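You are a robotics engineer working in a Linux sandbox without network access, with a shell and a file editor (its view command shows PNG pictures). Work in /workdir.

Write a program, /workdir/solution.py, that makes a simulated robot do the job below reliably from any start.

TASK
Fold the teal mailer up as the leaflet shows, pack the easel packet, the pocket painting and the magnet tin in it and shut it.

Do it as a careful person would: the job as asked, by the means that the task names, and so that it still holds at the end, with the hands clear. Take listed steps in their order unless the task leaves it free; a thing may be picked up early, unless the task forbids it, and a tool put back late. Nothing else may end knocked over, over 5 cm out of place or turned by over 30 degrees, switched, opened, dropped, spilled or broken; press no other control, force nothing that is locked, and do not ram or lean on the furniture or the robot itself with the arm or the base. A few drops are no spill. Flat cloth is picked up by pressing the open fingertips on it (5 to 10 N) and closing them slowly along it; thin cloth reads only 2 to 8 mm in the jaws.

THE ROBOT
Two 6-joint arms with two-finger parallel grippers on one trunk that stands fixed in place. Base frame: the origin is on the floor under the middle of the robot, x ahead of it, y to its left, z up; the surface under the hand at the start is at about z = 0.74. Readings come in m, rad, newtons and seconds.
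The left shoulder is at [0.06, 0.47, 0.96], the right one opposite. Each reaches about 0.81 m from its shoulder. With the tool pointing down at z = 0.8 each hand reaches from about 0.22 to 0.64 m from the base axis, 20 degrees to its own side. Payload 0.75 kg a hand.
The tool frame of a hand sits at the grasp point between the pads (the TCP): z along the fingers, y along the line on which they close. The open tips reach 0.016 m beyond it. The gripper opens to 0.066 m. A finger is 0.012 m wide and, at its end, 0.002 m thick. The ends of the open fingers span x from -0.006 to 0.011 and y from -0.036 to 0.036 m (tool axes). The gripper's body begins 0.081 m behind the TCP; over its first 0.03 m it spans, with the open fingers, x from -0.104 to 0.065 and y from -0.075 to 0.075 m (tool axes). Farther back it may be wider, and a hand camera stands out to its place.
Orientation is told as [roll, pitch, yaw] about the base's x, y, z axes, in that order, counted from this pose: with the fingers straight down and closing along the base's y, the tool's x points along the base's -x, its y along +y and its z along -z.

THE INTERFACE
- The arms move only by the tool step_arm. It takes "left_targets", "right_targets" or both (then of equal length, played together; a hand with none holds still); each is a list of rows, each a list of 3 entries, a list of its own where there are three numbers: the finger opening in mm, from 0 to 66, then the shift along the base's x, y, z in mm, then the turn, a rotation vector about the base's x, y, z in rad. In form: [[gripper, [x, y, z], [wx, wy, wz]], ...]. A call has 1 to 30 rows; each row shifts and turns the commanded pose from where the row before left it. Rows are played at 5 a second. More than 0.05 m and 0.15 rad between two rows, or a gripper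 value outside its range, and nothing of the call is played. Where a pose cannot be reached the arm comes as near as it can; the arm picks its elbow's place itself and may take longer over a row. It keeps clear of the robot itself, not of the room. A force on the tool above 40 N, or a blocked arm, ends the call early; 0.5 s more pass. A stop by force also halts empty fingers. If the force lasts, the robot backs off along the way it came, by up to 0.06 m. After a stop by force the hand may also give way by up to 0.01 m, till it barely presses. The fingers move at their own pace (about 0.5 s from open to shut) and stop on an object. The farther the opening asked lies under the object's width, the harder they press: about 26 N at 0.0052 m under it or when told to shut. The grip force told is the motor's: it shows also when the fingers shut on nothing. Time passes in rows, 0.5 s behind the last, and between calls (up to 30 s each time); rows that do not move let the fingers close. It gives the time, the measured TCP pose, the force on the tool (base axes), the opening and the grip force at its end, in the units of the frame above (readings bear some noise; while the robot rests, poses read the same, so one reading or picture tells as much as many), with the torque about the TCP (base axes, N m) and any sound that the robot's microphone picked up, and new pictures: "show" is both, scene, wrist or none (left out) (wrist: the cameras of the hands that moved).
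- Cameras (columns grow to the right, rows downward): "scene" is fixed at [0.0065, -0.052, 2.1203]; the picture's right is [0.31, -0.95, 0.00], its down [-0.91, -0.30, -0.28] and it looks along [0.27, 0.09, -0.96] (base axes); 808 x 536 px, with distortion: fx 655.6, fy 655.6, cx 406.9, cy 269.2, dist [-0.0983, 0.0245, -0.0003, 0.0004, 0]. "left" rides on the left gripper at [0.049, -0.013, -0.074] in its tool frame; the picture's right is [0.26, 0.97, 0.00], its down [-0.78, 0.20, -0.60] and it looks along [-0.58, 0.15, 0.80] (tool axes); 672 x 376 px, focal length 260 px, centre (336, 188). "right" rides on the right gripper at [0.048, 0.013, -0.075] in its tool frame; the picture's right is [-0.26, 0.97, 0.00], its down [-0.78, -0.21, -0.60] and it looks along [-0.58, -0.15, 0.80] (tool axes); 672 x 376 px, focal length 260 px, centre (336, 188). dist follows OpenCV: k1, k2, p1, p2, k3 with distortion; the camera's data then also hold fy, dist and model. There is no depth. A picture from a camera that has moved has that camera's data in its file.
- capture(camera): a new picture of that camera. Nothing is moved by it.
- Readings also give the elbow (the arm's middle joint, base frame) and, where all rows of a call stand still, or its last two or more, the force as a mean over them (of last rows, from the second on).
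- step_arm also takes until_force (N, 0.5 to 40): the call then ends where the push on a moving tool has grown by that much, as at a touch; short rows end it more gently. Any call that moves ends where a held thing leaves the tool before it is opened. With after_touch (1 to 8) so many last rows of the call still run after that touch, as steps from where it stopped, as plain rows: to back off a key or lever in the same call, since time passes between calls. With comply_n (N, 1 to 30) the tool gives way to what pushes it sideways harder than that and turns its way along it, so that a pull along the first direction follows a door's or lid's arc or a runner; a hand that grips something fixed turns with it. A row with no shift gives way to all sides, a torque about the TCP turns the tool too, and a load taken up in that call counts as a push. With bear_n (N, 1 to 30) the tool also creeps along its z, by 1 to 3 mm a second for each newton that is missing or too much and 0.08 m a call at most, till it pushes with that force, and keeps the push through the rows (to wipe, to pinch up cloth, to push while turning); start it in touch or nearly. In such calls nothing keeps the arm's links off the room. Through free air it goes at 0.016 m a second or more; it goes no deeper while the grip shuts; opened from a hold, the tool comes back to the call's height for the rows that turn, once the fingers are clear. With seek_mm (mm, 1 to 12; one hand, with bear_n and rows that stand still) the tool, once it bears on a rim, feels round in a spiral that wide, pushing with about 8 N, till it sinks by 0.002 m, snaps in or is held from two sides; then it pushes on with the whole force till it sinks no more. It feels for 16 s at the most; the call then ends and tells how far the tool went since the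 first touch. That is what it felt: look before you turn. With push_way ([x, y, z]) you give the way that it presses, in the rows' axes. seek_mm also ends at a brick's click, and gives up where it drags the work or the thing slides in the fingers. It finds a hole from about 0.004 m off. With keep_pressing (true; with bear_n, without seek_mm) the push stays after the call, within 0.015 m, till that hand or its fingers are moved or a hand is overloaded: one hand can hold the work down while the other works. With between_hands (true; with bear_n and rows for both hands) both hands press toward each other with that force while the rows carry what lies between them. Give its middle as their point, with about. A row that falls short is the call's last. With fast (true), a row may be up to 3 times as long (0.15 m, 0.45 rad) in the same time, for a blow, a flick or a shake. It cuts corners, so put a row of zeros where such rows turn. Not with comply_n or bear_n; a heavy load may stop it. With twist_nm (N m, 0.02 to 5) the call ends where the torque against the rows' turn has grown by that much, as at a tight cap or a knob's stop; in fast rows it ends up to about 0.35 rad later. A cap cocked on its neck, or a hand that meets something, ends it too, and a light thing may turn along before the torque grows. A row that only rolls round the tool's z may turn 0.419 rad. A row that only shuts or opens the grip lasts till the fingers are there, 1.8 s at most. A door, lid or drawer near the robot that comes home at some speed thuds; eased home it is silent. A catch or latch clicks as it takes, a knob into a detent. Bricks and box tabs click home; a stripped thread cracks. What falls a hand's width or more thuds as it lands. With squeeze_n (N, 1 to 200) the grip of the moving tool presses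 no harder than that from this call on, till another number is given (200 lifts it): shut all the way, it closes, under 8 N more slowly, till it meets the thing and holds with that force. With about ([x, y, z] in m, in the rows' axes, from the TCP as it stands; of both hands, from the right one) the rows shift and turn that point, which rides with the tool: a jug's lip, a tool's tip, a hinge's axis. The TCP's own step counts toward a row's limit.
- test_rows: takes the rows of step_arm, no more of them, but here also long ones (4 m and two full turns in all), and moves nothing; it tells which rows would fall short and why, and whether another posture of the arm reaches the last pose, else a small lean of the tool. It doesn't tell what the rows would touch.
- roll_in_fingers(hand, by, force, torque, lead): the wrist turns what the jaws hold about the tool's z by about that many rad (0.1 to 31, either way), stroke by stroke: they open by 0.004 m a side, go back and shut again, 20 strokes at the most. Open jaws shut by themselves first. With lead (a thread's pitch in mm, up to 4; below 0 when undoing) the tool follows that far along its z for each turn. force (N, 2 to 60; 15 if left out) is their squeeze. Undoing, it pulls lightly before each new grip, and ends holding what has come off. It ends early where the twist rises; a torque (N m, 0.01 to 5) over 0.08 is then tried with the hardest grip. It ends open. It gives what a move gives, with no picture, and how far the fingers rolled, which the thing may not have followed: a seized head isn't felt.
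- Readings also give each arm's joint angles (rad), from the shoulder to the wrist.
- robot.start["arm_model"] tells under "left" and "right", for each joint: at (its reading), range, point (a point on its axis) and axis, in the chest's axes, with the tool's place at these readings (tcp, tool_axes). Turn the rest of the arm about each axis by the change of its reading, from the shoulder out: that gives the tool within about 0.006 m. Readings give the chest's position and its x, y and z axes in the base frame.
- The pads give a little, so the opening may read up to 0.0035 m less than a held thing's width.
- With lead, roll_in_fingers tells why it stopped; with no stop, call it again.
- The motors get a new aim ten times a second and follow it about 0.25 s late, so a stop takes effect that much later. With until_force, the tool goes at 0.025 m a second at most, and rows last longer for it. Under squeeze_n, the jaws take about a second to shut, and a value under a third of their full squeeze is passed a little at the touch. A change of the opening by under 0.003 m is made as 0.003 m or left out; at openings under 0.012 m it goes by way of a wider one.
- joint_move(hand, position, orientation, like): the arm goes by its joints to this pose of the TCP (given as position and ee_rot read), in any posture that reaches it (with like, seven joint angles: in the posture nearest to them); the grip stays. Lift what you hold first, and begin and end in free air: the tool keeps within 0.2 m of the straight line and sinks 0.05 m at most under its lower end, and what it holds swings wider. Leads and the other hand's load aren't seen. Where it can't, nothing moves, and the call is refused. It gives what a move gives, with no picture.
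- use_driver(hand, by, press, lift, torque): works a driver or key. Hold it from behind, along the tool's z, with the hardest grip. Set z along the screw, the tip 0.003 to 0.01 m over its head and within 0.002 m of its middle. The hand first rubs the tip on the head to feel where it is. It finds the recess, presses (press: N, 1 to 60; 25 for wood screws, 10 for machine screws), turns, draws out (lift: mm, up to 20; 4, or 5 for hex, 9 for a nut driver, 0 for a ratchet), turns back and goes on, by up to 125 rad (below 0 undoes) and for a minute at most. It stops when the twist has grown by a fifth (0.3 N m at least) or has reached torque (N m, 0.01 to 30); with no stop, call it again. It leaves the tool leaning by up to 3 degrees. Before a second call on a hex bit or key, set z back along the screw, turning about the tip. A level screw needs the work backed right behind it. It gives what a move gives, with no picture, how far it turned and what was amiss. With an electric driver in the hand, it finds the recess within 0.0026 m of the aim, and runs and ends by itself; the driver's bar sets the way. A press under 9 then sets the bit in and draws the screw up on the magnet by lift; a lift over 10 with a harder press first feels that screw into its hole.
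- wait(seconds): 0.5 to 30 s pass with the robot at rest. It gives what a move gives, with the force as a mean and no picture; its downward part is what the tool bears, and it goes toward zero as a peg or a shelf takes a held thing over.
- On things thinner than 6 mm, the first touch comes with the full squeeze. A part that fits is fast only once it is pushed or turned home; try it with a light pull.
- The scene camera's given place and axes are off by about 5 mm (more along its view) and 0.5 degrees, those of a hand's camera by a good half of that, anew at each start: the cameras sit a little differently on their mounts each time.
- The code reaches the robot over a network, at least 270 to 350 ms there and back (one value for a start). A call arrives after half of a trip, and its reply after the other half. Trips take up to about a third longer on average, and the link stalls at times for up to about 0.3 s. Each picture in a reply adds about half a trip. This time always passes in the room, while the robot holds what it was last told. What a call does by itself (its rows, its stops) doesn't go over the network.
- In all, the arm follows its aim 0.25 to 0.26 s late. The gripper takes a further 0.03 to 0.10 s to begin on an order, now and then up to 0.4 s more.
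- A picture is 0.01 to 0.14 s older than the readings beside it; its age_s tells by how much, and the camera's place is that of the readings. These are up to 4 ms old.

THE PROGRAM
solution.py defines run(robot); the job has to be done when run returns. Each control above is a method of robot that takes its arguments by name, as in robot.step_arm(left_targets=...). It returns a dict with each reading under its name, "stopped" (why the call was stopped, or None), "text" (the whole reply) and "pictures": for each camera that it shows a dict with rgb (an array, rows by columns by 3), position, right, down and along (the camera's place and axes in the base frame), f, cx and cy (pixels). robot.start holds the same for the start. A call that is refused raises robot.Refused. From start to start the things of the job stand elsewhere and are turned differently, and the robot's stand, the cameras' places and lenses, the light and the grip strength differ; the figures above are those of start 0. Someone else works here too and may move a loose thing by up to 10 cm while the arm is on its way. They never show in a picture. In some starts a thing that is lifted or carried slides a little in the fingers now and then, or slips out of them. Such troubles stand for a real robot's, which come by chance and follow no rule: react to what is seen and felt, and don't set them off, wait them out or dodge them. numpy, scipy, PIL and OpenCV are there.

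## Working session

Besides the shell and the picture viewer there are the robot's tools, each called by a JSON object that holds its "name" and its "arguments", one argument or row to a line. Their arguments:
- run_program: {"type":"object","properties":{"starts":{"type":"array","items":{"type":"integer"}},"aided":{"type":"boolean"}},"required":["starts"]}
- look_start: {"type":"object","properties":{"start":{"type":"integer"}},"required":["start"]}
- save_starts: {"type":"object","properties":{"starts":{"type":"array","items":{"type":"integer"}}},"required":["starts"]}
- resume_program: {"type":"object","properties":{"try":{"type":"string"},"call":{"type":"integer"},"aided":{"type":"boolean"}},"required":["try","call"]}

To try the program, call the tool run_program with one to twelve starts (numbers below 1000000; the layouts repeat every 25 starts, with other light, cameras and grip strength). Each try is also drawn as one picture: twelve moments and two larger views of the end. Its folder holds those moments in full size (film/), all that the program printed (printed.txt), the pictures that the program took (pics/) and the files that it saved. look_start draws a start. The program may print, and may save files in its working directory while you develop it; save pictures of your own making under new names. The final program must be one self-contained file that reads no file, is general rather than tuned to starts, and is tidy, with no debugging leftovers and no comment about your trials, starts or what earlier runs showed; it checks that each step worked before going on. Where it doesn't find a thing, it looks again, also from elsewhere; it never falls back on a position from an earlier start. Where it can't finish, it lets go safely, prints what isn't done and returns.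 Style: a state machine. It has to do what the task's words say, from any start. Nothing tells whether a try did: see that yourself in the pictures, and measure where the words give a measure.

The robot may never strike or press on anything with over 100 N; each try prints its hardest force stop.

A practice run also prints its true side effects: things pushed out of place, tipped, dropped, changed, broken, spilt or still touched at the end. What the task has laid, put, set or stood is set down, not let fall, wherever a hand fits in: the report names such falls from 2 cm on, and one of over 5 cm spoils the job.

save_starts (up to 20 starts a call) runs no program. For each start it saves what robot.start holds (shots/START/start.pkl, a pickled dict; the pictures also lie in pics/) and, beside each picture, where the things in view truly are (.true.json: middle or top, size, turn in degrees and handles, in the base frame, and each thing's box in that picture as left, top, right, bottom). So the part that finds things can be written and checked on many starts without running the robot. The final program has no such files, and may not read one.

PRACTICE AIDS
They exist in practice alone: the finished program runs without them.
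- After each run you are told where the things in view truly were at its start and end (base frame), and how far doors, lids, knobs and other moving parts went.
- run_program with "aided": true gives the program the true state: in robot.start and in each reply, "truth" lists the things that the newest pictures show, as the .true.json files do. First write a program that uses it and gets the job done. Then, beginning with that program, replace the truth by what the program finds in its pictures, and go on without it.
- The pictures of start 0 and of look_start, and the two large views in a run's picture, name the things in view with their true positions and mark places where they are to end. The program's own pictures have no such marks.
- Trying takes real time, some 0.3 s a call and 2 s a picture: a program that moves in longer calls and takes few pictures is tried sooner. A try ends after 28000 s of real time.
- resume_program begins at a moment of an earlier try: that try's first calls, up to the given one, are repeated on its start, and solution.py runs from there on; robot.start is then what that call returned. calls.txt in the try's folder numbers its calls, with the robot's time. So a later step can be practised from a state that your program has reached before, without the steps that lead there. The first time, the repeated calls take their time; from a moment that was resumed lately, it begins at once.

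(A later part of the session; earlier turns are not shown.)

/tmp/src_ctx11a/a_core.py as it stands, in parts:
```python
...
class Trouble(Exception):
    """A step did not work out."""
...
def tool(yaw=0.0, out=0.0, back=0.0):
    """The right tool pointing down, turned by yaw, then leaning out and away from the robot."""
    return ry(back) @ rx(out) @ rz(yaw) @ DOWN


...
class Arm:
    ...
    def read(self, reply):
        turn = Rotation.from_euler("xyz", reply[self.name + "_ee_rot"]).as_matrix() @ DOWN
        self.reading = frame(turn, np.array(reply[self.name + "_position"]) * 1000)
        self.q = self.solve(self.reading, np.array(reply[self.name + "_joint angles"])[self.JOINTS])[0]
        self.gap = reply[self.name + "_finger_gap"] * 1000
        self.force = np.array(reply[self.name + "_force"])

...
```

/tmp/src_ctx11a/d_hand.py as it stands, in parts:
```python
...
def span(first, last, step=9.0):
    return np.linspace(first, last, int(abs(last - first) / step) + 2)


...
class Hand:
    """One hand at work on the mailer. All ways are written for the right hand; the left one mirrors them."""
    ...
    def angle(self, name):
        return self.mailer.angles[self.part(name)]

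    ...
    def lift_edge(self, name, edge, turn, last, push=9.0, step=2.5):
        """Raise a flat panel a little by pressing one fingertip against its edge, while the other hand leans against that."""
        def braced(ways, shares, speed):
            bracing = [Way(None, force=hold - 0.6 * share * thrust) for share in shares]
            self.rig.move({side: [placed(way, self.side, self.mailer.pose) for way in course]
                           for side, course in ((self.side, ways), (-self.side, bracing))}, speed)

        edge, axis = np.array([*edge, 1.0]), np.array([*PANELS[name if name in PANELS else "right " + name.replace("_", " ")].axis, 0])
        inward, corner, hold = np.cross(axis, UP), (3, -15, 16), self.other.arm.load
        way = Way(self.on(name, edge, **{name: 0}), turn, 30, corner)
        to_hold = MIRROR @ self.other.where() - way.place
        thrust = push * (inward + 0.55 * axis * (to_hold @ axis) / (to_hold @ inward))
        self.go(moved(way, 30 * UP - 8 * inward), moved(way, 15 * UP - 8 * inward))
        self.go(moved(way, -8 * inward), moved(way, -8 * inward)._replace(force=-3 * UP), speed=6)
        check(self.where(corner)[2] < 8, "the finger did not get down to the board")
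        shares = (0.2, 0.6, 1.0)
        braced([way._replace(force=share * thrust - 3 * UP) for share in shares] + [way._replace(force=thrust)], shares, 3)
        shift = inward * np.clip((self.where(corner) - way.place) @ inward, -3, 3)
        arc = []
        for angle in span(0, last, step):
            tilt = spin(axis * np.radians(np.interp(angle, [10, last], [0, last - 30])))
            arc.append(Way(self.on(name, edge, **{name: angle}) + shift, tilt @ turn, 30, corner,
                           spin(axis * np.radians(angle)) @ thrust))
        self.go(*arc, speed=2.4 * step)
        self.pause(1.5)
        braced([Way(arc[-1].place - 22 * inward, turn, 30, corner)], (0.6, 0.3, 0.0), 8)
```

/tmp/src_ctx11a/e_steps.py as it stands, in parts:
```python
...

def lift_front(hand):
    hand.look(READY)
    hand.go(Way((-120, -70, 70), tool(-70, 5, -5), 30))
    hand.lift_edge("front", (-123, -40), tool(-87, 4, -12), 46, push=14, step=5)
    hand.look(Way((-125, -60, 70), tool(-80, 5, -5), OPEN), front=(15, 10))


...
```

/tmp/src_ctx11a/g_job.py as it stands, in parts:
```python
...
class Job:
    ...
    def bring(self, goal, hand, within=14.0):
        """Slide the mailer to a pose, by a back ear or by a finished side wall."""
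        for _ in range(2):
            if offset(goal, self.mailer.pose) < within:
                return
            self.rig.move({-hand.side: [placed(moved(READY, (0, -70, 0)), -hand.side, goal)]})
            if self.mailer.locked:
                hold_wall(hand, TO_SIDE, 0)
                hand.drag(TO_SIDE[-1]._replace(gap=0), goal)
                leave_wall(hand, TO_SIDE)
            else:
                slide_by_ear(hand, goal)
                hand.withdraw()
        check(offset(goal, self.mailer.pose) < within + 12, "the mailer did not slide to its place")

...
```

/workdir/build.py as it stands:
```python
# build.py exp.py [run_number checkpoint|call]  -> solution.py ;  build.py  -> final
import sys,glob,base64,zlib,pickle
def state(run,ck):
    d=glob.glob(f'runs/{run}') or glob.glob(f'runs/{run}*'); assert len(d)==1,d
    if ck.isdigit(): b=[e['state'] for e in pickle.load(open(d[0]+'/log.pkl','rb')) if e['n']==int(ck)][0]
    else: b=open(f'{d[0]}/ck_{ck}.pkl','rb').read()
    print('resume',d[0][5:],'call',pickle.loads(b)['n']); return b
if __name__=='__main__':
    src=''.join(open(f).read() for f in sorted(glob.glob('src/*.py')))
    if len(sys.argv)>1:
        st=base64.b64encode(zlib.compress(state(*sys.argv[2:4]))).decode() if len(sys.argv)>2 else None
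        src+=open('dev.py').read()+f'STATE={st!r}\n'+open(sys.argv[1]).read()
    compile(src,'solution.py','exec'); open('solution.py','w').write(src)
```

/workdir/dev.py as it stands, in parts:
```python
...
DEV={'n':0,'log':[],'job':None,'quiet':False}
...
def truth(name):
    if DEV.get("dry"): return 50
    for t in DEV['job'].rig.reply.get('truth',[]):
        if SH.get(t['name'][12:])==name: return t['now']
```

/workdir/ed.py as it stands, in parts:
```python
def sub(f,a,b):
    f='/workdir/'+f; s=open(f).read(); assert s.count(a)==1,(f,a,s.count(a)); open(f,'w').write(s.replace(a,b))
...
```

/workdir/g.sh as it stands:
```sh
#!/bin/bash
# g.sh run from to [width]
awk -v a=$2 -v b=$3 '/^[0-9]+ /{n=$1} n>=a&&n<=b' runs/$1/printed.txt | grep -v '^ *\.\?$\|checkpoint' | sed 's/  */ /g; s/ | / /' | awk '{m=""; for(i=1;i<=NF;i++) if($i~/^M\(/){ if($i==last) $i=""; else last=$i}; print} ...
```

```bash
cd /workdir; cat > t25.py <<'EOF'
import re,glob,sys
for f in sorted(sum([glob.glob(f'runs/{r}*/printed.txt') for r in sys.argv[2:]],[])):
    P=[' '.join(l.split()) for l in open(f)]; on=False
    for i,l in enumerate(P):
        if l.startswith('-- '): on=sys.argv[1] in l
        if on and re.match(r'\d+ l\(.* r\(',l) and re.match(r'\d+ \|',P[i+2]):
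            r=l.split(' r(')[1].split('|')[0]; lf=l.split(' F')[1].split()[0]
            see=next(x for x in P[i:] if x.startswith('see'))
            print(f[5:-12],l.split()[0],'L',lf,'r('+r,'>',P[i+1].split()[2],P[i+1].split()[3],*re.findall(r' F=\d+',P[i+1]),see.split()[2])
EOF
python t25.py raise_front_wall 065 069
```

```text
065_start42 128 L (15,-1,26) r(-108,-39,6) e(1,1,1) F(-19,-10,6) g32.2  > e(26,-12,-7) F(-4,-4,2) F=3
065_start42 137 L (10,3,26) r(-107,-38,6) e(1,1,1) F(-19,-11,6) g32.2  > e(-8,1,-9) F(-15,-8,5)  F=36 F=17
065_start43 128 L (11,4,25) r(-108,-38,6) e(1,2,2) F(-18,-7,5) g33.0  > e(-7,1,-7) F(-16,-10,6)  F=37 F=16
065_start47 128 L (11,4,27) r(-107,-39,5) e(2,0,1) F(-18,-6,5) g32.1  > e(28,-14,-5) F(-4,-5,1) F=3
065_start47 137 L (12,3,28) r(-107,-40,5) e(1,0,1) F(-18,-6,4) g31.9  > e(-7,0,-7) F(-17,-9,6)  F=37 F=16
065_start48 150 L (6,9,27) r(-106,-38,5) e(2,2,1) F(-20,-9,7) g32.6  > e(-6,2,-8) F(-17,-9,6)  F=37 F=16
065_start50 137 L (13,1,24) r(-108,-37,5) e(1,3,1) F(-19,-7,3) g31.9  > e(29,-11,-6) F(-3,-4,0) F=3
065_start50 146 L (9,3,28) r(-107,-35,5) e(2,4,1) F(-18,-7,4) g31.9  > e(-4,5,-6) F(-14,-6,3)  F=43 F=30
065_start52 128 L (8,7,26) r(-108,-37,6) e(1,2,1) F(-20,-9,5) g32.5  > e(-7,2,-8) F(-17,-8,5)  F=37 F=16
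065_start54 169 L (10,3,28) r(-107,-37,5) e(2,2,1) F(-17,-8,4) g32.1  > e(-4,0,-7) F(-14,-9,5)  F=39 F=21
065_start56 161 L (14,-1,26) r(-107,-38,6) e(2,2,2) F(-18,-9,5) g32.0  > e(-9,2,-9) F(-16,-7,4)  F=34 F=15
065_start58 127 L (9,4,26) r(-106,-38,6) e(2,1,1) F(-20,-10,4) g32.9  > e(-6,1,-6) F(-16,-6,6)  F=37 F=13
065_start62 162 L (4,8,27) r(-106,-39,6) e(3,0,2) F(-19,-10,4) g33.8  > e(31,-15,-6) F(-4,-5,1)  F=8 F=10
069_start42 128 L (12,2,23) r(-107,-37,6) e(1,2,2) F(-18,-9,8) g32.2  > e(26,-12,-8) F(-4,-4,0) F=3
069_start42 137 L (7,6,22) r(-107,-36,6) e(1,3,1) F(-17,-8,6) g32.2  > e(-8,2,-9) F(-16,-8,4)  F=36 F=17
069_start46 137 L (14,0,25) r(-106,-41,5) e(2,-2,1) F(-18,-7,3) g32.4  > e(26,-14,-6) F(-4,-5,1) F=2
069_start46 146 L (14,0,25) r(-106,-41,5) e(2,-2,1) F(-19,-10,3) g32.2  > e(25,-13,-5) F(-4,-6,1) F=2
069_start46 172 L (13,1,24) r(-107,-41,5) e(1,-1,1) F(-17,-7,3) g32.2  > e(-3,-4,-8) F(-16,-10,5)  F=38 F=17
069_start57 138 L (8,7,24) r(-105,-38,5) e(3,1,1) F(-17,-5,9) g33.9  > e(28,-13,-5) F(-4,-5,1) F=3
069_start57 147 L (9,5,28) r(-106,-39,5) e(3,0,1) F(-17,-8,6) g33.5  > e(26,-13,-7) F(-4,-6,0) F=3
069_start57 169 L (8,7,23) r(-106,-39,5) e(3,0,1) F(-19,-11,6) g33.9  > e(-4,-3,-10) F(-16,-11,5)  F=36 F=16
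069_start63 128 L (8,6,28) r(-106,-37,6) e(2,2,2) F(-18,-9,8) g32.8  > e(26,-11,-7) F(-5,-4,0)  F=5 F=7
069_start64 127 L (8,7,27) r(-107,-39,5) e(1,1,1) F(-19,-7,4) g32.4  > e(30,-15,-5) F(-4,-5,1)  F=9 F=11
069_start65 147 L (9,6,26) r(-106,-39,5) e(3,0,1) F(-18,-9,6) g33.4  > e(-5,-1,-8) F(-16,-8,5)  F=36 F=17
069_start66 128 L (8,7,25) r(-107,-36,7) e(1,4,3) F(-17,-6,6) g32.3  > e(25,-13,-6) F(-4,-6,2) F=3[0]
069_start66 137 L (5,9,25) r(-107,-36,7) e(2,3,3) F(-18,-9,5) g32.0  > e(-8,2,-7) F(-16,-7,5)  F=36 F=16
069_start68 128 L (10,3,24) r(-107,-39,5) e(1,1,1) F(-16,-5,3) g32.2  > e(-8,1,-8) F(-16,-8,5)  F=37 F=16
069_start69 138 L (9,6,27) r(-107,-38,5) e(2,1,1) F(-19,-11,8) g32.4  > e(-7,1,-7) F(-15,-7,6)  F=38 F=17
069_start70 183 L (11,3,28) r(-107,-42,6) e(2,-3,2) F(-20,-10,3) g32.5  > e(-6,-3,-6) F(-17,-10,7)  F=38 F=17
069_start73 149 L (11,4,25) r(-107,-39,5) e(2,1,1) F(-19,-8,6) g33.4  > e(32,-16,-7) F(-4,-6,1)  F=10 F=11
069_start74 128 L (11,4,24) r(-106,-38,5) e(2,2,1) F(-17,-8,3) g32.0  > e(-8,2,-9) F(-17,-7,6)  F=36 F=16
```

```bash
cd /workdir; for s in raise_front_wall fold_back_ears raise_right_wall lock_left_wall; do for r in 056 057 058 065 069; do echo -n "$s $r: "; python t25.py $s $r | awk '{split($1,a,"start"); sub(/.*=/,"",$NF); sub(/\[.*/,"",$NF); printf "%s:%s ", a[2], $NF}'; echo; done; done
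```

```text
raise_front_wall 056: 1:12 10:15 12:14 16:14 24:3 27:17 29:16 3:3 3:17 31:17 33:4 33:18 
raise_front_wall 057: 10:16 12:18 16:15 19:9 29:15 3:17 31:17 33:17 5:15 7:17 
raise_front_wall 058: 10:18 16:15 19:15 20:18 24:10 25:16 3:15 34:2 34:2 34:3 34:9 36:18 38:12 39:16 40:17 
raise_front_wall 065: 42:3 42:17 43:16 47:3 47:16 48:16 50:3 50:30 52:16 54:21 56:15 58:13 62:10 
raise_front_wall 069: 42:3 42:17 46:2 46:2 46:17 57:3 57:3 57:16 63:7 64:11 65:17 66:3 66:16 68:16 69:17 70:17 73:11 74:16 
fold_back_ears 056: 1:17 1:14 10:18 10:20 12:19 12:15 16:15 16:19 24:21 24:20 27:21 27:14 29:15 29:20 3:15 3:21 31:19 31:14 33:13 33:15 
fold_back_ears 057: 10:19 10:20 12:20 12:16 16:20 16:19 19:16 19:15 24:21 24:22 29:15 29:19 3:15 3:19 31:18 31:15 33:13 33:19 5:15 5:18 7:21 7:19 
fold_back_ears 058: 10:18 10:20 16:16 16:13 19:20 19:15 20:19 20:14 24:20 24:21 25:21 25:19 3:16 3:20 34:16 34:18 36:20 36:14 38:21 38:15 39:20 39:21 40:18 40:16 
fold_back_ears 065: 42:21 42:20 43:19 43:15 47:20 47:16 48:20 48:15 50:20 50:21 52:15 52:20 54:14 54:20 56:18 56:15 58:14 58:20 62:20 62:17 
fold_back_ears 069: 42:21 42:19 46:16 46:17 57:20 57:22 63:16 63:16 64:20 64:21 65:19 65:17 66:21 66:14 68:19 68:22 69:19 69:14 70:20 70:14 73:20 73:14 74:21 74:21 
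raise_right_wall 056: 1:21 10:12 16:15 27:92 29:18 31:20 33:19 
raise_right_wall 057: 10:20 12:89 16:19 29:15 31:20 33:20 5:16 7:17 
raise_right_wall 058: 10:18 16:15 19:19 20:20 24:19 25:20 3:15 34:12 36:93 38:20 39:22 40:22 
raise_right_wall 065: 42:17 43:18 47:92 48:20 50:21 52:19 54:21 56:17 58:19 62:19 
raise_right_wall 069: 42:19 46:19 57:17 63:91 64:22 65:20 66:16 68:19 69:19 70:19 73:18 74:19 
lock_left_wall 056: 1:18 10:15 16:17 27:15 29:18 31:13 33:19 
lock_left_wall 057: 10:17 12:19 16:84 29:15 31:13 33:83 5:80 7:20 
lock_left_wall 058: 10:18 16:18 19:15 20:20 24:16 25:15 3:15 34:17 36:83 38:21 39:21 40:21 
lock_left_wall 065: 42:23 43:85 47:82 48:21 50:10 52:21 54:16 56:17 58:17 62:26 
lock_left_wall 069: 42:20 46:16 57:15 63:80 64:20 65:22 66:15 68:15 69:82 70:20 73:81 74:16 
```

```bash
cd /workdir; cat > e1.py <<'EOF'
def experiment(job,L,R):
    R.lift_edge("front", (-123, -40), tool(-87, 4, -12), 46, push=14, step=2.5)
EOF
python build.py e1.py 069_start57 135
```

```text
resume 069_start57 call 135
```

{"name": "resume_program", "arguments": {
  "try": "069_start57",
  "call": 135,
  "aided": true
}}

```text
start 57: the program ran to its end; ended at 395 s after 6 calls; force stops 0; side effects: order box is still touched; picture: runs/070_start57/film.png
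truly, at the start (base frame, m): teal mailer middle [0.335, -0.022, 0.75], turned -89.0 degrees; easel packet middle [0.507, -0.342, 0.757], turned 120.0 degrees; teal mailer inside top [0.339, -0.021, 0.752], turned -89.0 degrees; pocket painting middle [0.376, 0.3, 0.757], turned -100.0 degrees; magnet tin middle [0.545, 0.206, 0.757], turned 7.0 degrees; teal mailer left inner wall middle [0.331, 0.176, 0.75], turned to -0.0 degrees (shut 90.0, open 0.0); teal mailer left wall top middle [0.332, 0.139, 0.75], turned to -0.0 degrees (shut 90.0, open 0.0); teal mailer left outer wall middle [0.332, 0.101, 0.75], turned to 0.0 degrees (shut 90.0, open 0.0); teal mailer left back ear middle [0.42, 0.089, 0.75], turned to 0.0 degrees (shut 90.0, open 0.0); teal mailer right outer wall middle [0.337, -0.145, 0.75], turned to 0.0 degrees (shut 90.0, open 0.0); teal mailer left front ear middle [0.245, 0.086, 0.75], turned to -0.0 degrees (shut 90.0, open 0.0); teal mailer right wall top middle [0.338, -0.182, 0.75], turned to -0.0 degrees (shut 90.0, open 0.0); teal mailer left lid wing middle [0.508, 0.084, 0.75], turned to 0.0 degrees (shut 90.0, open 0.0); teal mailer right front ear middle [0.25, -0.132, 0.75], turned to -0.0 degrees (shut 90.0, open 0.0); teal mailer right inner wall middle [0.338, -0.22, 0.75], turned to -0.0 degrees (shut 90.0, open 0.0); teal mailer right back ear middle [0.424, -0.129, 0.75], turned to 0.0 degrees (shut 90.0, open 0.0)
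truly, at the end (base frame, m): teal mailer middle [0.398, 0.001, 0.75], turned -89.0 degrees; easel packet middle [0.508, -0.343, 0.757], turned 120.0 degrees; teal mailer inside top [0.402, 0.001, 0.752], turned -89.0 degrees; pocket painting middle [0.374, 0.341, 0.757], turned -90.0 degrees; magnet tin middle [0.533, 0.22, 0.757], turned 7.0 degrees; packing board middle [0.417, -0.021, 0.744], turned -89.0 degrees; teal mailer left back ear middle [0.459, 0.088, 0.79], turned to 89.1 degrees (shut 90.0, open 0.0); teal mailer front wall middle [0.31, -0.001, 0.75], turned to 0.0 degrees (shut 90.0, open 0.0); teal mailer left outer wall middle [0.395, 0.124, 0.751], turned to 0.0 degrees (shut 90.0, open 0.0); teal mailer back wall middle [0.478, 0.003, 0.774], turned to 41.6 degrees (shut 90.0, open 0.0); teal mailer right front ear middle [0.313, -0.11, 0.75], turned to 0.0 degrees (shut 90.0, open 0.0); teal mailer left front ear middle [0.308, 0.108, 0.751], turned to 0.1 degrees (shut 90.0, open 0.0); teal mailer left wall top middle [0.394, 0.162, 0.751], turned to 0.0 degrees (shut 90.0, open 0.0); teal mailer right back ear middle [0.463, -0.082, 0.79], turned to 89.9 degrees (shut 90.0, open 0.0); teal mailer right outer wall middle [0.401, -0.122, 0.751], turned to 0.1 degrees (shut 90.0, open 0.0); teal mailer left inner wall middle [0.393, 0.199, 0.751], turned to 0.0 degrees (shut 90.0, open 0.0)
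truly, parts that move: teal mailer left inner wall turns from 90 (shut) to 0 (open) degrees: -0 at the start, -0 to -0 on the way, 0 at the end; teal mailer left wall top turns from 90 (shut) to 0 (open) degrees: -0 at the start, -0 to -0 on the way, 0 at the end; teal mailer left outer wall turns from 90 (shut) to 0 (open) degrees: 0 at the start, 0 to 0.1 on the way, 0 at the end; teal mailer left back ear turns from 90 (shut) to 0 (open) degrees: 0 at the start, 0 to 154.7 on the way, 89.1 at the end; teal mailer right outer wall turns from 90 (shut) to 0 (open) degrees: 0 at the start, 0 to 0.1 on the way, 0.1 at the end; teal mailer left front ear turns from 90 (shut) to 0 (open) degrees: -0 at the start, -0 to 0.1 on the way, 0.1 at the end; teal mailer right wall top turns from 90 (shut) to 0 (open) degrees: -0 at the start, -0 to -0 on the way, -0 at the end; teal mailer left lid wing turns from 90 (shut) to 0 (open) degrees: 0 at the start, 0 to 0.1 on the way, 0.1 at the end
                                                                                                                                                                                                                                                                                                                                                                                                                                                                                                                                                                                                                                                                                                                                                                                                                                                                                                                                                                                                                                                                                                                                                                                                                                                                                                                                                                                                                                                       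                                                                                                                                                                                                                                                                                                                                                                                                                                                                                                                                                                                                                                                                                                                                                                                                                                                                                                                                                                                                                                                                                                                                           .
```

```bash
cd /workdir; ./g.sh 070_start57 136 145 170
```

```text
136 - r(-117,-42,17) e(0,-2,-2) F(0,1,2) g30.0 M(396,2)y0 LBe=89 B=42 RBe=90 
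137 r(-117,-41,5) e(0,-2,0) F(-2,-2,12) g30.0 
138 l(4,31,4) e(-3,3,1) F(7,7,26) g65.9 r(-106,-38,5) e(3,1,1) F(-18,-6,5) g33.9 
139 r(-57,-52,42) e(28,-13,-7) F(-4,-5,1) g30.4 M(398,1)y1 
140 
141 l(4,30,4) e(-4,2,1) F(-3,2,25) g65.9 r(-107,-39,52) e(0,0,-2) F(3,7,-2) g30.4 
```

```bash
cd /workdir; cat > e1.py <<'EOF'
_go=Hand.go
def go(self,*ways,**o):
    if len(ways)>12:
        for w in ways[:11]:
            _go(self,w,show='wrist'); T=DEV['job'].rig.reply['truth']; print('     F',truth('F'),[(t['centre'],t['yaw'],t['tilt']) for t in T if t['name']=='teal mailer'])
        raise Trouble('end')
    _go(self,*ways,**o)
Hand.go=go
def experiment(job,L,R):
    R.lift_edge("front", (-123, -40), tool(-87, 4, -12), 46, push=14, step=2.5)
EOF
python build.py e1.py 069_start57 135
```

```text
resume 069_start57 call 135
```

{"name": "resume_program", "arguments": {
  "try": "069_start57",
  "call": 135,
  "aided": true
}}

```text
start 57: the program ran to its end; ended at 400 s after 14 calls; force stops 0; side effects: order box is still touched; order box front is still touched; picture: runs/071_start57/film.png
truly, at the start (base frame, m): teal mailer middle [0.335, -0.022, 0.75], turned -89.0 degrees; easel packet middle [0.507, -0.342, 0.757], turned 120.0 degrees; teal mailer inside top [0.339, -0.021, 0.752], turned -89.0 degrees; pocket painting middle [0.376, 0.3, 0.757], turned -100.0 degrees; magnet tin middle [0.545, 0.206, 0.757], turned 7.0 degrees; teal mailer left inner wall middle [0.331, 0.176, 0.75], turned to -0.0 degrees (shut 90.0, open 0.0); teal mailer left wall top middle [0.332, 0.139, 0.75], turned to -0.0 degrees (shut 90.0, open 0.0); teal mailer left outer wall middle [0.332, 0.101, 0.75], turned to 0.0 degrees (shut 90.0, open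 0.0); teal mailer left back ear middle [0.42, 0.089, 0.75], turned to 0.0 degrees (shut 90.0, open 0.0); teal mailer right outer wall middle [0.337, -0.145, 0.75], turned to 0.0 degrees (shut 90.0, open 0.0); teal mailer left front ear middle [0.245, 0.086, 0.75], turned to -0.0 degrees (shut 90.0, open 0.0); teal mailer right wall top middle [0.338, -0.182, 0.75], turned to -0.0 degrees (shut 90.0, open 0.0); teal mailer left lid wing middle [0.508, 0.084, 0.75], turned to 0.0 degrees (shut 90.0, open 0.0); teal mailer right front ear middle [0.25, -0.132, 0.75], turned to -0.0 degrees (shut 90.0, open 0.0); teal mailer right inner wall middle [0.338, -0.22, 0.75], turned to -0.0 degrees (shut 90.0, open 0.0); teal mailer right back ear middle [0.424, -0.129, 0.75], turned to 0.0 degrees (shut 90.0, open 0.0)
truly, at the end (base frame, m): teal mailer middle [0.398, 0.001, 0.75], turned -89.0 degrees; easel packet middle [0.508, -0.343, 0.757], turned 120.0 degrees; teal mailer inside top [0.402, 0.001, 0.752], turned -89.0 degrees; pocket painting middle [0.374, 0.341, 0.757], turned -90.0 degrees; magnet tin middle [0.533, 0.22, 0.757], turned 7.0 degrees; teal mailer front wall middle [0.312, -0.001, 0.761], turned to 18.1 degrees (shut 90.0, open 0.0); packing board middle [0.417, -0.021, 0.744], turned -89.0 degrees; teal mailer right front ear middle [0.315, -0.109, 0.761], turned to 0.0 degrees (shut 90.0, open 0.0); teal mailer left back ear middle [0.459, 0.088, 0.79], turned to 89.1 degrees (shut 90.0, open 0.0); teal mailer back wall middle [0.478, 0.003, 0.774], turned to 41.8 degrees (shut 90.0, open 0.0); teal mailer left outer wall middle [0.395, 0.124, 0.75], turned to 0.0 degrees (shut 90.0, open 0.0); teal mailer left front ear middle [0.31, 0.108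, 0.761], turned to 0.1 degrees (shut 90.0, open 0.0); teal mailer left wall top middle [0.395, 0.162, 0.751], turned to 0.0 degrees (shut 90.0, open 0.0); teal mailer right outer wall middle [0.401, -0.122, 0.751], turned to 0.0 degrees (shut 90.0, open 0.0); teal mailer right back ear middle [0.463, -0.082, 0.79], turned to 89.9 degrees (shut 90.0, open 0.0); teal mailer lid middle [0.543, 0.005, 0.831], turned to -0.1 degrees (shut 90.0, open 0.0)
truly, parts that move: teal mailer left inner wall turns from 90 (shut) to 0 (open) degrees: -0 at the start, -0 to -0 on the way, -0 at the end; teal mailer left wall top turns from 90 (shut) to 0 (open) degrees: -0 at the start, -0 to -0 on the way, 0 at the end; teal mailer left outer wall turns from 90 (shut) to 0 (open) degrees: 0 at the start, 0 to 0 on the way, 0 at the end; teal mailer left back ear turns from 90 (shut) to 0 (open) degrees: 0 at the start, 0 to 89.1 on the way, 89.1 at the end; teal mailer right outer wall turns from 90 (shut) to 0 (open) degrees: 0 at the start, 0 to 0 on the way, 0 at the end; teal mailer left front ear turns from 90 (shut) to 0 (open) degrees: -0 at the start, -0 to 0.1 on the way, 0.1 at the end; teal mailer right wall top turns from 90 (shut) to 0 (open) degrees: -0 at the start, -0 to -0 on the way, -0 at the end; teal mailer left lid wing turns from 90 (shut) to 0 (open) degrees: 0 at the start, 0 to 0 on the way, 0 at the end
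                                                                                                                                                                                                                                                                                                                                                                                                                                                                                                                                                                                                                                                                                                                                                                                                                                                                                                                                                                                                                                                                                                                                                                                                                                                                                                                                                                                                                                                                                                                                                                                                                                                                                                                                                                                                                                                                                                                                                                                                                                                                                                                                                                                                                                                                                                                                                                                                                                                                                                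                                                                                                  .
```

```bash
cd /workdir; ./g.sh 071_start57 138 150 170 | head -24
```

```text
138 l(4,31,4) e(-3,3,1) F(7,6,25) g65.9 r(-106,-39,5) e(3,1,1) F(-19,-7,5) g33.9 M(396,2)y0 
139 r(-106,-38,5) e(0,1,1) F(-20,-10,4) g33.9 M(397,2)y0 
 F 0.0 [([0.397, 0.002, 0.75], -90.0, 0)]
140 r(-105,-39,6) e(1,0,-1) F(-16,-5,-4) g33.5 M(397,2)y1 
 F 0.4 [([0.397, 0.002, 0.75], -89.0, 0)]
141 r(-105,-39,7) e(1,0,-3) F(-15,-1,-4) g33.9 
 F 1.1 [([0.397, 0.002, 0.75], -89.0, 0)]
142 r(-105,-39,9) e(1,0,-4) F(-15,0,-5) g33.9  F=3
 F 3.3 [([0.397, 0.002, 0.75], -89.0, 0)]
143 r(-104,-39,12) e(0,0,-4) F(-16,-2,-4) g33.9  F=5
 F 5.1 [([0.397, 0.002, 0.75], -89.0, 0)]
144 r(-104,-39,14) e(0,0,-4) F(-15,-3,-4) g33.5 M(398,2)y1 F=7 
 F 7.4 [([0.398, 0.002, 0.75], -89.0, 0)]
145 r(-104,-40,16) e(0,-1,-5) F(-16,-3,-4) g33.5  F=9
 F 9.3 [([0.398, 0.002, 0.75], -89.0, 0)]
146 r(-103,-40,18) e(0,-1,-6) F(-16,-3,-3) g33.5  F=11
 F 11.0 [([0.398, 0.002, 0.75], -89.0, 0)]
147 r(-102,-40,20) e(-1,-1,-6) F(-14,-2,-3) g33.1 M(398,1)y1 F=13 
 F 13.4 [([0.398, 0.001, 0.75], -89.0, 0)]
148 r(-101,-40,22) e(-1,-1,-6) F(-15,-4,-3) g33.1  F=16
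 F 15.6 [([0.398, 0.001, 0.75], -89.0, 0)]
149 r(-100,-41,25) e(-1,-1,-6) F(-16,-6,0) g33.1  F=18
 F 18.1 [([0.398, 0.001, 0.75], -89.0, 0)]
CRASH
```

```bash
cd /workdir; cat > /tmp/e.py <<'EOF'
exec(open('/workdir/ed.py').read())
sub('src/d_hand.py','''        self.go(*arc, speed=2.4 * step)
''','''        for way in arc[:4]:
            self.go(way)
        self.go(*arc[4:], speed=2.4 * step)
''')
sub('src/d_hand.py','for angle in span(0, last, step):','for angle in (0, 2, 4, 6, *span(8, last, step)):')
EOF
python /tmp/e.py; cat > e1.py <<'EOF'
def experiment(job,L,R):
    R.lift_edge("front", (-123, -40), tool(-87, 4, -12), 46, push=14, step=2.5)
EOF
python build.py e1.py 069_start57 135
```

```text
resume 069_start57 call 135
```

{"name": "resume_program", "arguments": {
  "try": "069_start57",
  "call": 135,
  "aided": true
}}

```text
start 57: the program ran to its end; ended at 398 s after 10 calls; force stops 0; side effects: order box is still touched; picture: runs/072_start57/film.png
truly, at the start (base frame, m): teal mailer middle [0.335, -0.022, 0.75], turned -89.0 degrees; easel packet middle [0.507, -0.342, 0.757], turned 120.0 degrees; teal mailer inside top [0.339, -0.021, 0.752], turned -89.0 degrees; pocket painting middle [0.376, 0.3, 0.757], turned -100.0 degrees; magnet tin middle [0.545, 0.206, 0.757], turned 7.0 degrees; teal mailer left inner wall middle [0.331, 0.176, 0.75], turned to -0.0 degrees (shut 90.0, open 0.0); teal mailer left wall top middle [0.332, 0.139, 0.75], turned to -0.0 degrees (shut 90.0, open 0.0); teal mailer left outer wall middle [0.332, 0.101, 0.75], turned to 0.0 degrees (shut 90.0, open 0.0); teal mailer left back ear middle [0.42, 0.089, 0.75], turned to 0.0 degrees (shut 90.0, open 0.0); teal mailer right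 outer wall middle [0.337, -0.145, 0.75], turned to 0.0 degrees (shut 90.0, open 0.0); teal mailer left front ear middle [0.245, 0.086, 0.75], turned to -0.0 degrees (shut 90.0, open 0.0); teal mailer right wall top middle [0.338, -0.182, 0.75], turned to -0.0 degrees (shut 90.0, open 0.0); teal mailer left lid wing middle [0.508, 0.084, 0.75], turned to 0.0 degrees (shut 90.0, open 0.0); teal mailer right front ear middle [0.25, -0.132, 0.75], turned to -0.0 degrees (shut 90.0, open 0.0); teal mailer right inner wall middle [0.338, -0.22, 0.75], turned to -0.0 degrees (shut 90.0, open 0.0); teal mailer right back ear middle [0.424, -0.129, 0.75], turned to 0.0 degrees (shut 90.0, open 0.0)
truly, at the end (base frame, m): teal mailer middle [0.397, 0.002, 0.75], turned -89.0 degrees; easel packet middle [0.508, -0.343, 0.757], turned 120.0 degrees; teal mailer inside top [0.401, 0.002, 0.752], turned -89.0 degrees; pocket painting middle [0.374, 0.341, 0.757], turned -90.0 degrees; magnet tin middle [0.533, 0.22, 0.757], turned 7.0 degrees; packing board middle [0.417, -0.021, 0.744], turned -89.0 degrees; teal mailer front wall middle [0.31, 0.0, 0.76], turned to 15.5 degrees (shut 90.0, open 0.0); teal mailer left back ear middle [0.459, 0.088, 0.79], turned to 89.1 degrees (shut 90.0, open 0.0); teal mailer back wall middle [0.477, 0.003, 0.774], turned to 42.0 degrees (shut 90.0, open 0.0); teal mailer left outer wall middle [0.395, 0.125, 0.75], turned to 0.0 degrees (shut 90.0, open 0.0); teal mailer right front ear middle [0.313, -0.109, 0.759], turned to 0.0 degrees (shut 90.0, open 0.0); teal mailer left front ear middle [0.31, 0.109, 0.759], turned to 0.1 degrees (shut 90.0, open 0.0); teal mailer left wall top middle [0.395, 0.162, 0.75], turned to 0.0 degrees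 (shut 90.0, open 0.0); teal mailer right back ear middle [0.461, -0.082, 0.79], turned to 89.9 degrees (shut 90.0, open 0.0); teal mailer right outer wall middle [0.399, -0.121, 0.75], turned to 0.0 degrees (shut 90.0, open 0.0); teal mailer lid middle [0.542, 0.004, 0.832], turned to -0.1 degrees (shut 90.0, open 0.0)
truly, parts that move: teal mailer left inner wall turns from 90 (shut) to 0 (open) degrees: -0 at the start, -0 to -0 on the way, -0 at the end; teal mailer left wall top turns from 90 (shut) to 0 (open) degrees: -0 at the start, -0 to -0 on the way, 0 at the end; teal mailer left outer wall turns from 90 (shut) to 0 (open) degrees: 0 at the start, 0 to 0 on the way, 0 at the end; teal mailer left back ear turns from 90 (shut) to 0 (open) degrees: 0 at the start, 0 to 89.1 on the way, 89.1 at the end; teal mailer right outer wall turns from 90 (shut) to 0 (open) degrees: 0 at the start, 0 to 0 on the way, 0 at the end; teal mailer left front ear turns from 90 (shut) to 0 (open) degrees: -0 at the start, -0 to 0.1 on the way, 0.1 at the end; teal mailer right wall top turns from 90 (shut) to 0 (open) degrees: -0 at the start, -0 to -0 on the way, -0 at the end; teal mailer left lid wing turns from 90 (shut) to 0 (open) degrees: 0 at the start, 0 to 0 on the way, 0 at the end
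                                                                                                                                                                                                                                                                                                                                                                                                                                                                                                                                                                                                                                                                                                                                                                                                                                                                                                                                                                                                                                                                                                                                                                                                                                                                                                                                                                                                                                                                                                                                                                                                                                                                                                                                                                                                                                                                                                                                                                                                                                                                                                                                                                                                                                                                                                                                                                                                                                                                                                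                                                                                                  .
```

```bash
cd /workdir; ./g.sh 072_start57 138 150 170 | head -24
```

```text
138 l(4,31,4) e(-3,3,1) F(7,6,25) g65.9 r(-106,-39,5) e(3,1,1) F(-19,-7,5) g33.9 M(396,2)y0 
139 r(-106,-38,5) e(0,1,1) F(-20,-10,4) g33.9 M(397,2)y0 
140 r(-106,-39,5) e(0,0,-1) F(-17,-5,-4) g33.9 M(397,2)y1 
141 r(-105,-39,6) e(0,0,-3) F(-17,-4,-4) g33.9 
142 r(-105,-39,8) e(0,0,-3) F(-15,0,-5) g33.9  F=2
143 r(-91,-40,42) e(-6,0,-8) F(-17,-11,5) g33.1  F=37
144 
145 l(4,31,4) e(-3,2,1) F(-6,5,26) g65.9 r(-109,-39,52) e(-2,0,-2) F(2,6,-1) g30.0  F=16
```

```bash
cd /workdir; cat > /tmp/e.py <<'EOF'
exec(open('/workdir/ed.py').read())
sub('src/e_steps.py','def lift_front(hand):','def lift_front(hand, step):')
sub('src/e_steps.py','push=14, step=5)','push=14, step=step)')
sub('src/g_job.py','''            for _ in range(2):
                if self.right.angle("front") < 7:
                    lift_front(self.right)''','''            for step in (2.5, 5):
                if self.right.angle("front") < 7:
                    lift_front(self.right, step)''')
EOF
python /tmp/e.py; python build.py e.py; grep -h "Trouble in" runs/05[78]_*/printed.txt runs/06[59]_*/printed.txt | cut -c1-150 | sort | uniq -c | sort -rn | head -30
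```

```text
      4 Trouble in the step 'raise the front wall': a pose is out of the right arm's reach.
      3 Trouble in the step 'shut the lid': the tuck flap did not go in.
      3 Trouble in the step 'raise the front wall': the front wall did not lift.
      3 Trouble in the step 'find the flat mailer': the flat mailer is not to be seen.
      2 Trouble in the step 'raise the front wall': the finger did not get down to the board.
      2 Trouble in the step 'raise the front wall': joint_move was refused: it found no way there; nothing moved.
      2 Trouble in the step 'pack the magnet tin, the pocket painting and the easel packet': the pocket painting is not where it was seen.
      2 Trouble in the step 'make room for the work': the pocket painting is not where it was seen.
      2 Trouble in the step 'make room for the work': the pocket painting has moved.
      2 Trouble in the step 'make room for the folding': the pocket painting is not where it was seen.
      2 Trouble in the step 'make room for the folding': a pose is out of the left arm's reach.
      1 Trouble in the step 'raise the right side wall': a move ended early: stopped in row 4 (right hand): the force on the tool passed its limit at 50 N (th
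      1 Trouble in the step 'raise the front wall': the easel packet has moved.
      1 Trouble in the step 'raise the front wall': a move ended early: stopped in row 4 (left hand): the force on the tool passed its limit at 40 N (the read
      1 Trouble in the step 'pack the magnet tin, the pocket painting and the easel packet': the pocket painting has moved.
      1 Trouble in the step 'pack the magnet tin, the pocket painting and the easel packet': the mailer does not look as expected.
      1 Trouble in the step 'pack the magnet tin, the pocket painting and the easel packet': the magnet tin has moved.
      1 Trouble in the step 'pack the magnet tin, the pocket painting and the easel packet': the easel packet does not lie in the mailer.
      1 Trouble in the step 'pack the magnet tin, the pocket painting and the easel packet': a move ended early: stopped in row 3 (left hand): the held thing 
      1 Trouble in the step 'make room for the work': the magnet tin has moved.
      1 Trouble in the step 'make room for the work': the easel packet has moved.
      1 Trouble in the step 'make room for the folding': the pocket painting has moved.
      1 Trouble in the step 'make room for the folding': the magnet tin has moved.
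      1 Trouble in the step 'make room for the folding': the easel packet has moved.
      1 Trouble in the step 'fold the lid's wings and tuck flap': a wing does not stay in.
```

{"name": "run_program", "arguments": {
  "starts": [75,76,77,78,79,80,81,83,84,85,86,97],
  "aided": true
}}

```text
start 75: the program ran to its end; ended at 1226 s after 459 calls; force stops 0; side effects: none; picture: runs/073_start75/film.png
truly, at the start (base frame, m): teal mailer middle [0.282, 0.1, 0.75], turned -90.0 degrees; easel packet middle [0.411, -0.252, 0.757], turned 24.0 degrees; teal mailer inside top [0.286, 0.1, 0.752], turned -90.0 degrees; pocket painting middle [0.386, 0.446, 0.757], turned -135.0 degrees; magnet tin middle [0.514, 0.294, 0.757], turned -47.0 degrees; teal mailer right back ear middle [0.369, -0.009, 0.75], turned to 0.0 degrees (shut 90.0, open 0.0); teal mailer right outer wall middle [0.282, -0.023, 0.75], turned to 0.0 degrees (shut 90.0, open 0.0); teal mailer right wall top middle [0.282, -0.061, 0.75], turned to -0.0 degrees (shut 90.0, open 0.0); teal mailer right inner wall middle [0.282, -0.098, 0.75], turned to -0.0 degrees (shut 90.0, open 0.0); teal mailer right lid wing middle [0.457, -0.003, 0.75], turned to 0.0 degrees (shut 90.0, open 0.0); teal mailer back wall middle [0.371, 0.099, 0.75], turned to -0.0 degrees (shut 90.0, open 0.0); packing board middle [0.362, 0.099, 0.744], turned -90.0 degrees; teal mailer right front ear middle [0.195, -0.009, 0.75], turned to -0.0 degrees (shut 90.0, open 0.0); teal mailer lid middle [0.458, 0.099, 0.75], turned to -0.0 degrees (shut 90.0, open 0.0); teal mailer left inner wall middle [0.283, 0.298, 0.75], turned to -0.0 degrees (shut 90.0, open 0.0); teal mailer left lid wing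 middle [0.458, 0.202, 0.75], turned to 0.0 degrees (shut 90.0, open 0.0)
truly, at the end (base frame, m): teal mailer left wall top middle [0.369, 0.069, 0.819], turned to 93.1 degrees (shut 90.0, open 0.0); teal mailer right wall top middle [0.377, -0.102, 0.82], turned to 86.3 degrees (shut 90.0, open 0.0); teal mailer left lid wing middle [0.371, 0.061, 0.792], turned to 89.1 degrees (shut 90.0, open 0.0); teal mailer left outer wall middle [0.369, 0.072, 0.785], turned to 89.6 degrees (shut 90.0, open 0.0); teal mailer right lid wing middle [0.378, -0.094, 0.792], turned to 89.2 degrees (shut 90.0, open 0.0); teal mailer right outer wall middle [0.377, -0.105, 0.785], turned to 89.6 degrees (shut 90.0, open 0.0); teal mailer right inner wall middle [0.377, -0.098, 0.786], turned to 93.1 degrees (shut 90.0, open 0.0); teal mailer left inner wall middle [0.369, 0.065, 0.785], turned to 86.3 degrees (shut 90.0, open 0.0); packing board middle [0.364, 0.099, 0.744], turned -90.0 degrees; teal mailer lid middle [0.373, -0.016, 0.817], turned to 91.5 degrees (shut 90.0, open 0.0); teal mailer front wall middle [0.319, -0.019, 0.785], turned to 89.3 degrees (shut 90.0, open 0.0); teal mailer tuck flap middle [0.322, -0.019, 0.784], turned to 88.2 degrees (shut 90.0, open 0.0); teal mailer back wall middle [0.426, -0.014, 0.785], turned to 91.1 degrees (shut 90.0, open 0.0); mailer leaflet middle [0.703, 0.022, 0.873], turned -90.0 degrees
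truly, parts that move: teal mailer right back ear turns from 90 (shut) to 0 (open) degrees: 0 at the start, 0 to 157.8 on the way, 89.5 at the end; teal mailer right outer wall turns from 90 (shut) to 0 (open) degrees: 0 at the start, 0 to 90.6 on the way, 89.6 at the end; teal mailer right wall top turns from 90 (shut) to 0 (open) degrees: -0 at the start, -0.1 to 98 on the way, 86.3 at the end; teal mailer right inner wall turns from 90 (shut) to 0 (open) degrees: -0 at the start, -0 to 99.7 on the way, 93.1 at the end; teal mailer right lid wing turns from 90 (shut) to 0 (open) degrees: 0 at the start, 0 to 150.7 on the way, 89.2 at the end; teal mailer back wall turns from 90 (shut) to 0 (open) degrees: -0 at the start, -0 to 91.1 on the way, 91.1 at the end; teal mailer right front ear turns from 90 (shut) to 0 (open) degrees: -0 at the start, -22.5 to 164.6 on the way, 89.5 at the end; teal mailer lid turns from 90 (shut) to 0 (open) degrees: -0 at the start, -2.9 to 91.5 on the way, 91.5 at the end
                                                                                                                                                                                                                                                                                                                                                                                                                                                                                                                                                                                                                                                                                                                                                                                                                                                                                                                                                                                                                                                                                                                                                                                                                                                                                                                                                                                                                                  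                                                                                                                                                                                                                                                                                                                                                                                                                                                                                                                                                                                                                                                                                                                                                                                                                                                                                                                                                                                                                                                                                                                                                                .

start 76: the program ran to its end; ended at 1195 s after 441 calls; force stops 0; side effects: none; picture: runs/073_start76/film.png
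truly, at the start (base frame, m): teal mailer middle [0.382, 0.135, 0.75], turned -91.0 degrees; easel packet middle [0.504, -0.222, 0.757], turned 175.0 degrees; teal mailer inside top [0.386, 0.135, 0.752], turned -91.0 degrees; pocket painting middle [0.497, 0.424, 0.757], turned -146.0 degrees; magnet tin middle [0.398, 0.412, 0.757], turned -54.0 degrees; teal mailer right wall top middle [0.38, -0.026, 0.75], turned to -0.0 degrees (shut 90.0, open 0.0); teal mailer right outer wall middle [0.38, 0.012, 0.75], turned to 0.0 degrees (shut 90.0, open 0.0); teal mailer right inner wall middle [0.379, -0.063, 0.75], turned to -0.0 degrees (shut 90.0, open 0.0); teal mailer right front ear middle [0.293, 0.027, 0.75], turned to -0.0 degrees (shut 90.0, open 0.0); teal mailer left inner wall middle [0.384, 0.333, 0.75], turned to -0.0 degrees (shut 90.0, open 0.0); teal mailer left wall top middle [0.384, 0.296, 0.75], turned to -0.0 degrees (shut 90.0, open 0.0); teal mailer right back ear middle [0.467, 0.025, 0.75], turned to 0.0 degrees (shut 90.0, open 0.0); teal mailer left outer wall middle [0.383, 0.258, 0.75], turned to 0.0 degrees (shut 90.0, open 0.0); teal mailer left front ear middle [0.296, 0.245, 0.75], turned to -0.0 degrees (shut 90.0, open 0.0); teal mailer front wall middle [0.293, 0.136, 0.75], turned to 0.0 degrees (shut 90.0, open 0.0); teal mailer left back ear middle [0.47, 0.243, 0.75], turned to 0.0 degrees (shut 90.0, open 0.0)
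truly, at the end (base frame, m): teal mailer right wall top middle [0.389, -0.092, 0.819], turned to 90.7 degrees (shut 90.0, open 0.0); teal mailer left wall top middle [0.37, 0.077, 0.819], turned to 93.5 degrees (shut 90.0, open 0.0); teal mailer right lid wing middle [0.39, -0.084, 0.792], turned to 89.4 degrees (shut 90.0, open 0.0); teal mailer right outer wall middle [0.39, -0.095, 0.785], turned to 89.6 degrees (shut 90.0, open 0.0); teal mailer right inner wall middle [0.389, -0.088, 0.785], turned to 88.7 degrees (shut 90.0, open 0.0); teal mailer left lid wing middle [0.373, 0.07, 0.792], turned to 89.1 degrees (shut 90.0, open 0.0); teal mailer left outer wall middle [0.37, 0.081, 0.785], turned to 89.6 degrees (shut 90.0, open 0.0); teal mailer left inner wall middle [0.37, 0.074, 0.785], turned to 85.9 degrees (shut 90.0, open 0.0); teal mailer lid middle [0.38, -0.007, 0.817], turned to 91.5 degrees (shut 90.0, open 0.0); teal mailer front wall middle [0.326, -0.013, 0.785], turned to 89.3 degrees (shut 90.0, open 0.0); teal mailer tuck flap middle [0.329, -0.013, 0.784], turned to 88.2 degrees (shut 90.0, open 0.0); teal mailer back wall middle [0.433, -0.001, 0.785], turned to 91.1 degrees (shut 90.0, open 0.0); packing board middle [0.463, 0.135, 0.744], turned -91.0 degrees
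truly, parts that move: teal mailer right wall top turns from 90 (shut) to 0 (open) degrees: -0 at the start, -0 to 91.9 on the way, 90.7 at the end; teal mailer right outer wall turns from 90 (shut) to 0 (open) degrees: 0 at the start, 0 to 90.6 on the way, 89.6 at the end; teal mailer right inner wall turns from 90 (shut) to 0 (open) degrees: -0 at the start, -0 to 108.1 on the way, 88.7 at the end; teal mailer right front ear turns from 90 (shut) to 0 (open) degrees: -0 at the start, -11.1 to 172 on the way, 89.5 at the end; teal mailer left inner wall turns from 90 (shut) to 0 (open) degrees: -0 at the start, -0 to 105.3 on the way, 85.9 at the end; teal mailer left wall top turns from 90 (shut) to 0 (open) degrees: -0 at the start, -0 to 99 on the way, 93.5 at the end; teal mailer right back ear turns from 90 (shut) to 0 (open) degrees: 0 at the start, 0 to 156.8 on the way, 89.5 at the end; teal mailer left outer wall turns from 90 (shut) to 0 (open) degrees: 0 at the start, 0 to 90.5 on the way, 89.6 at the end
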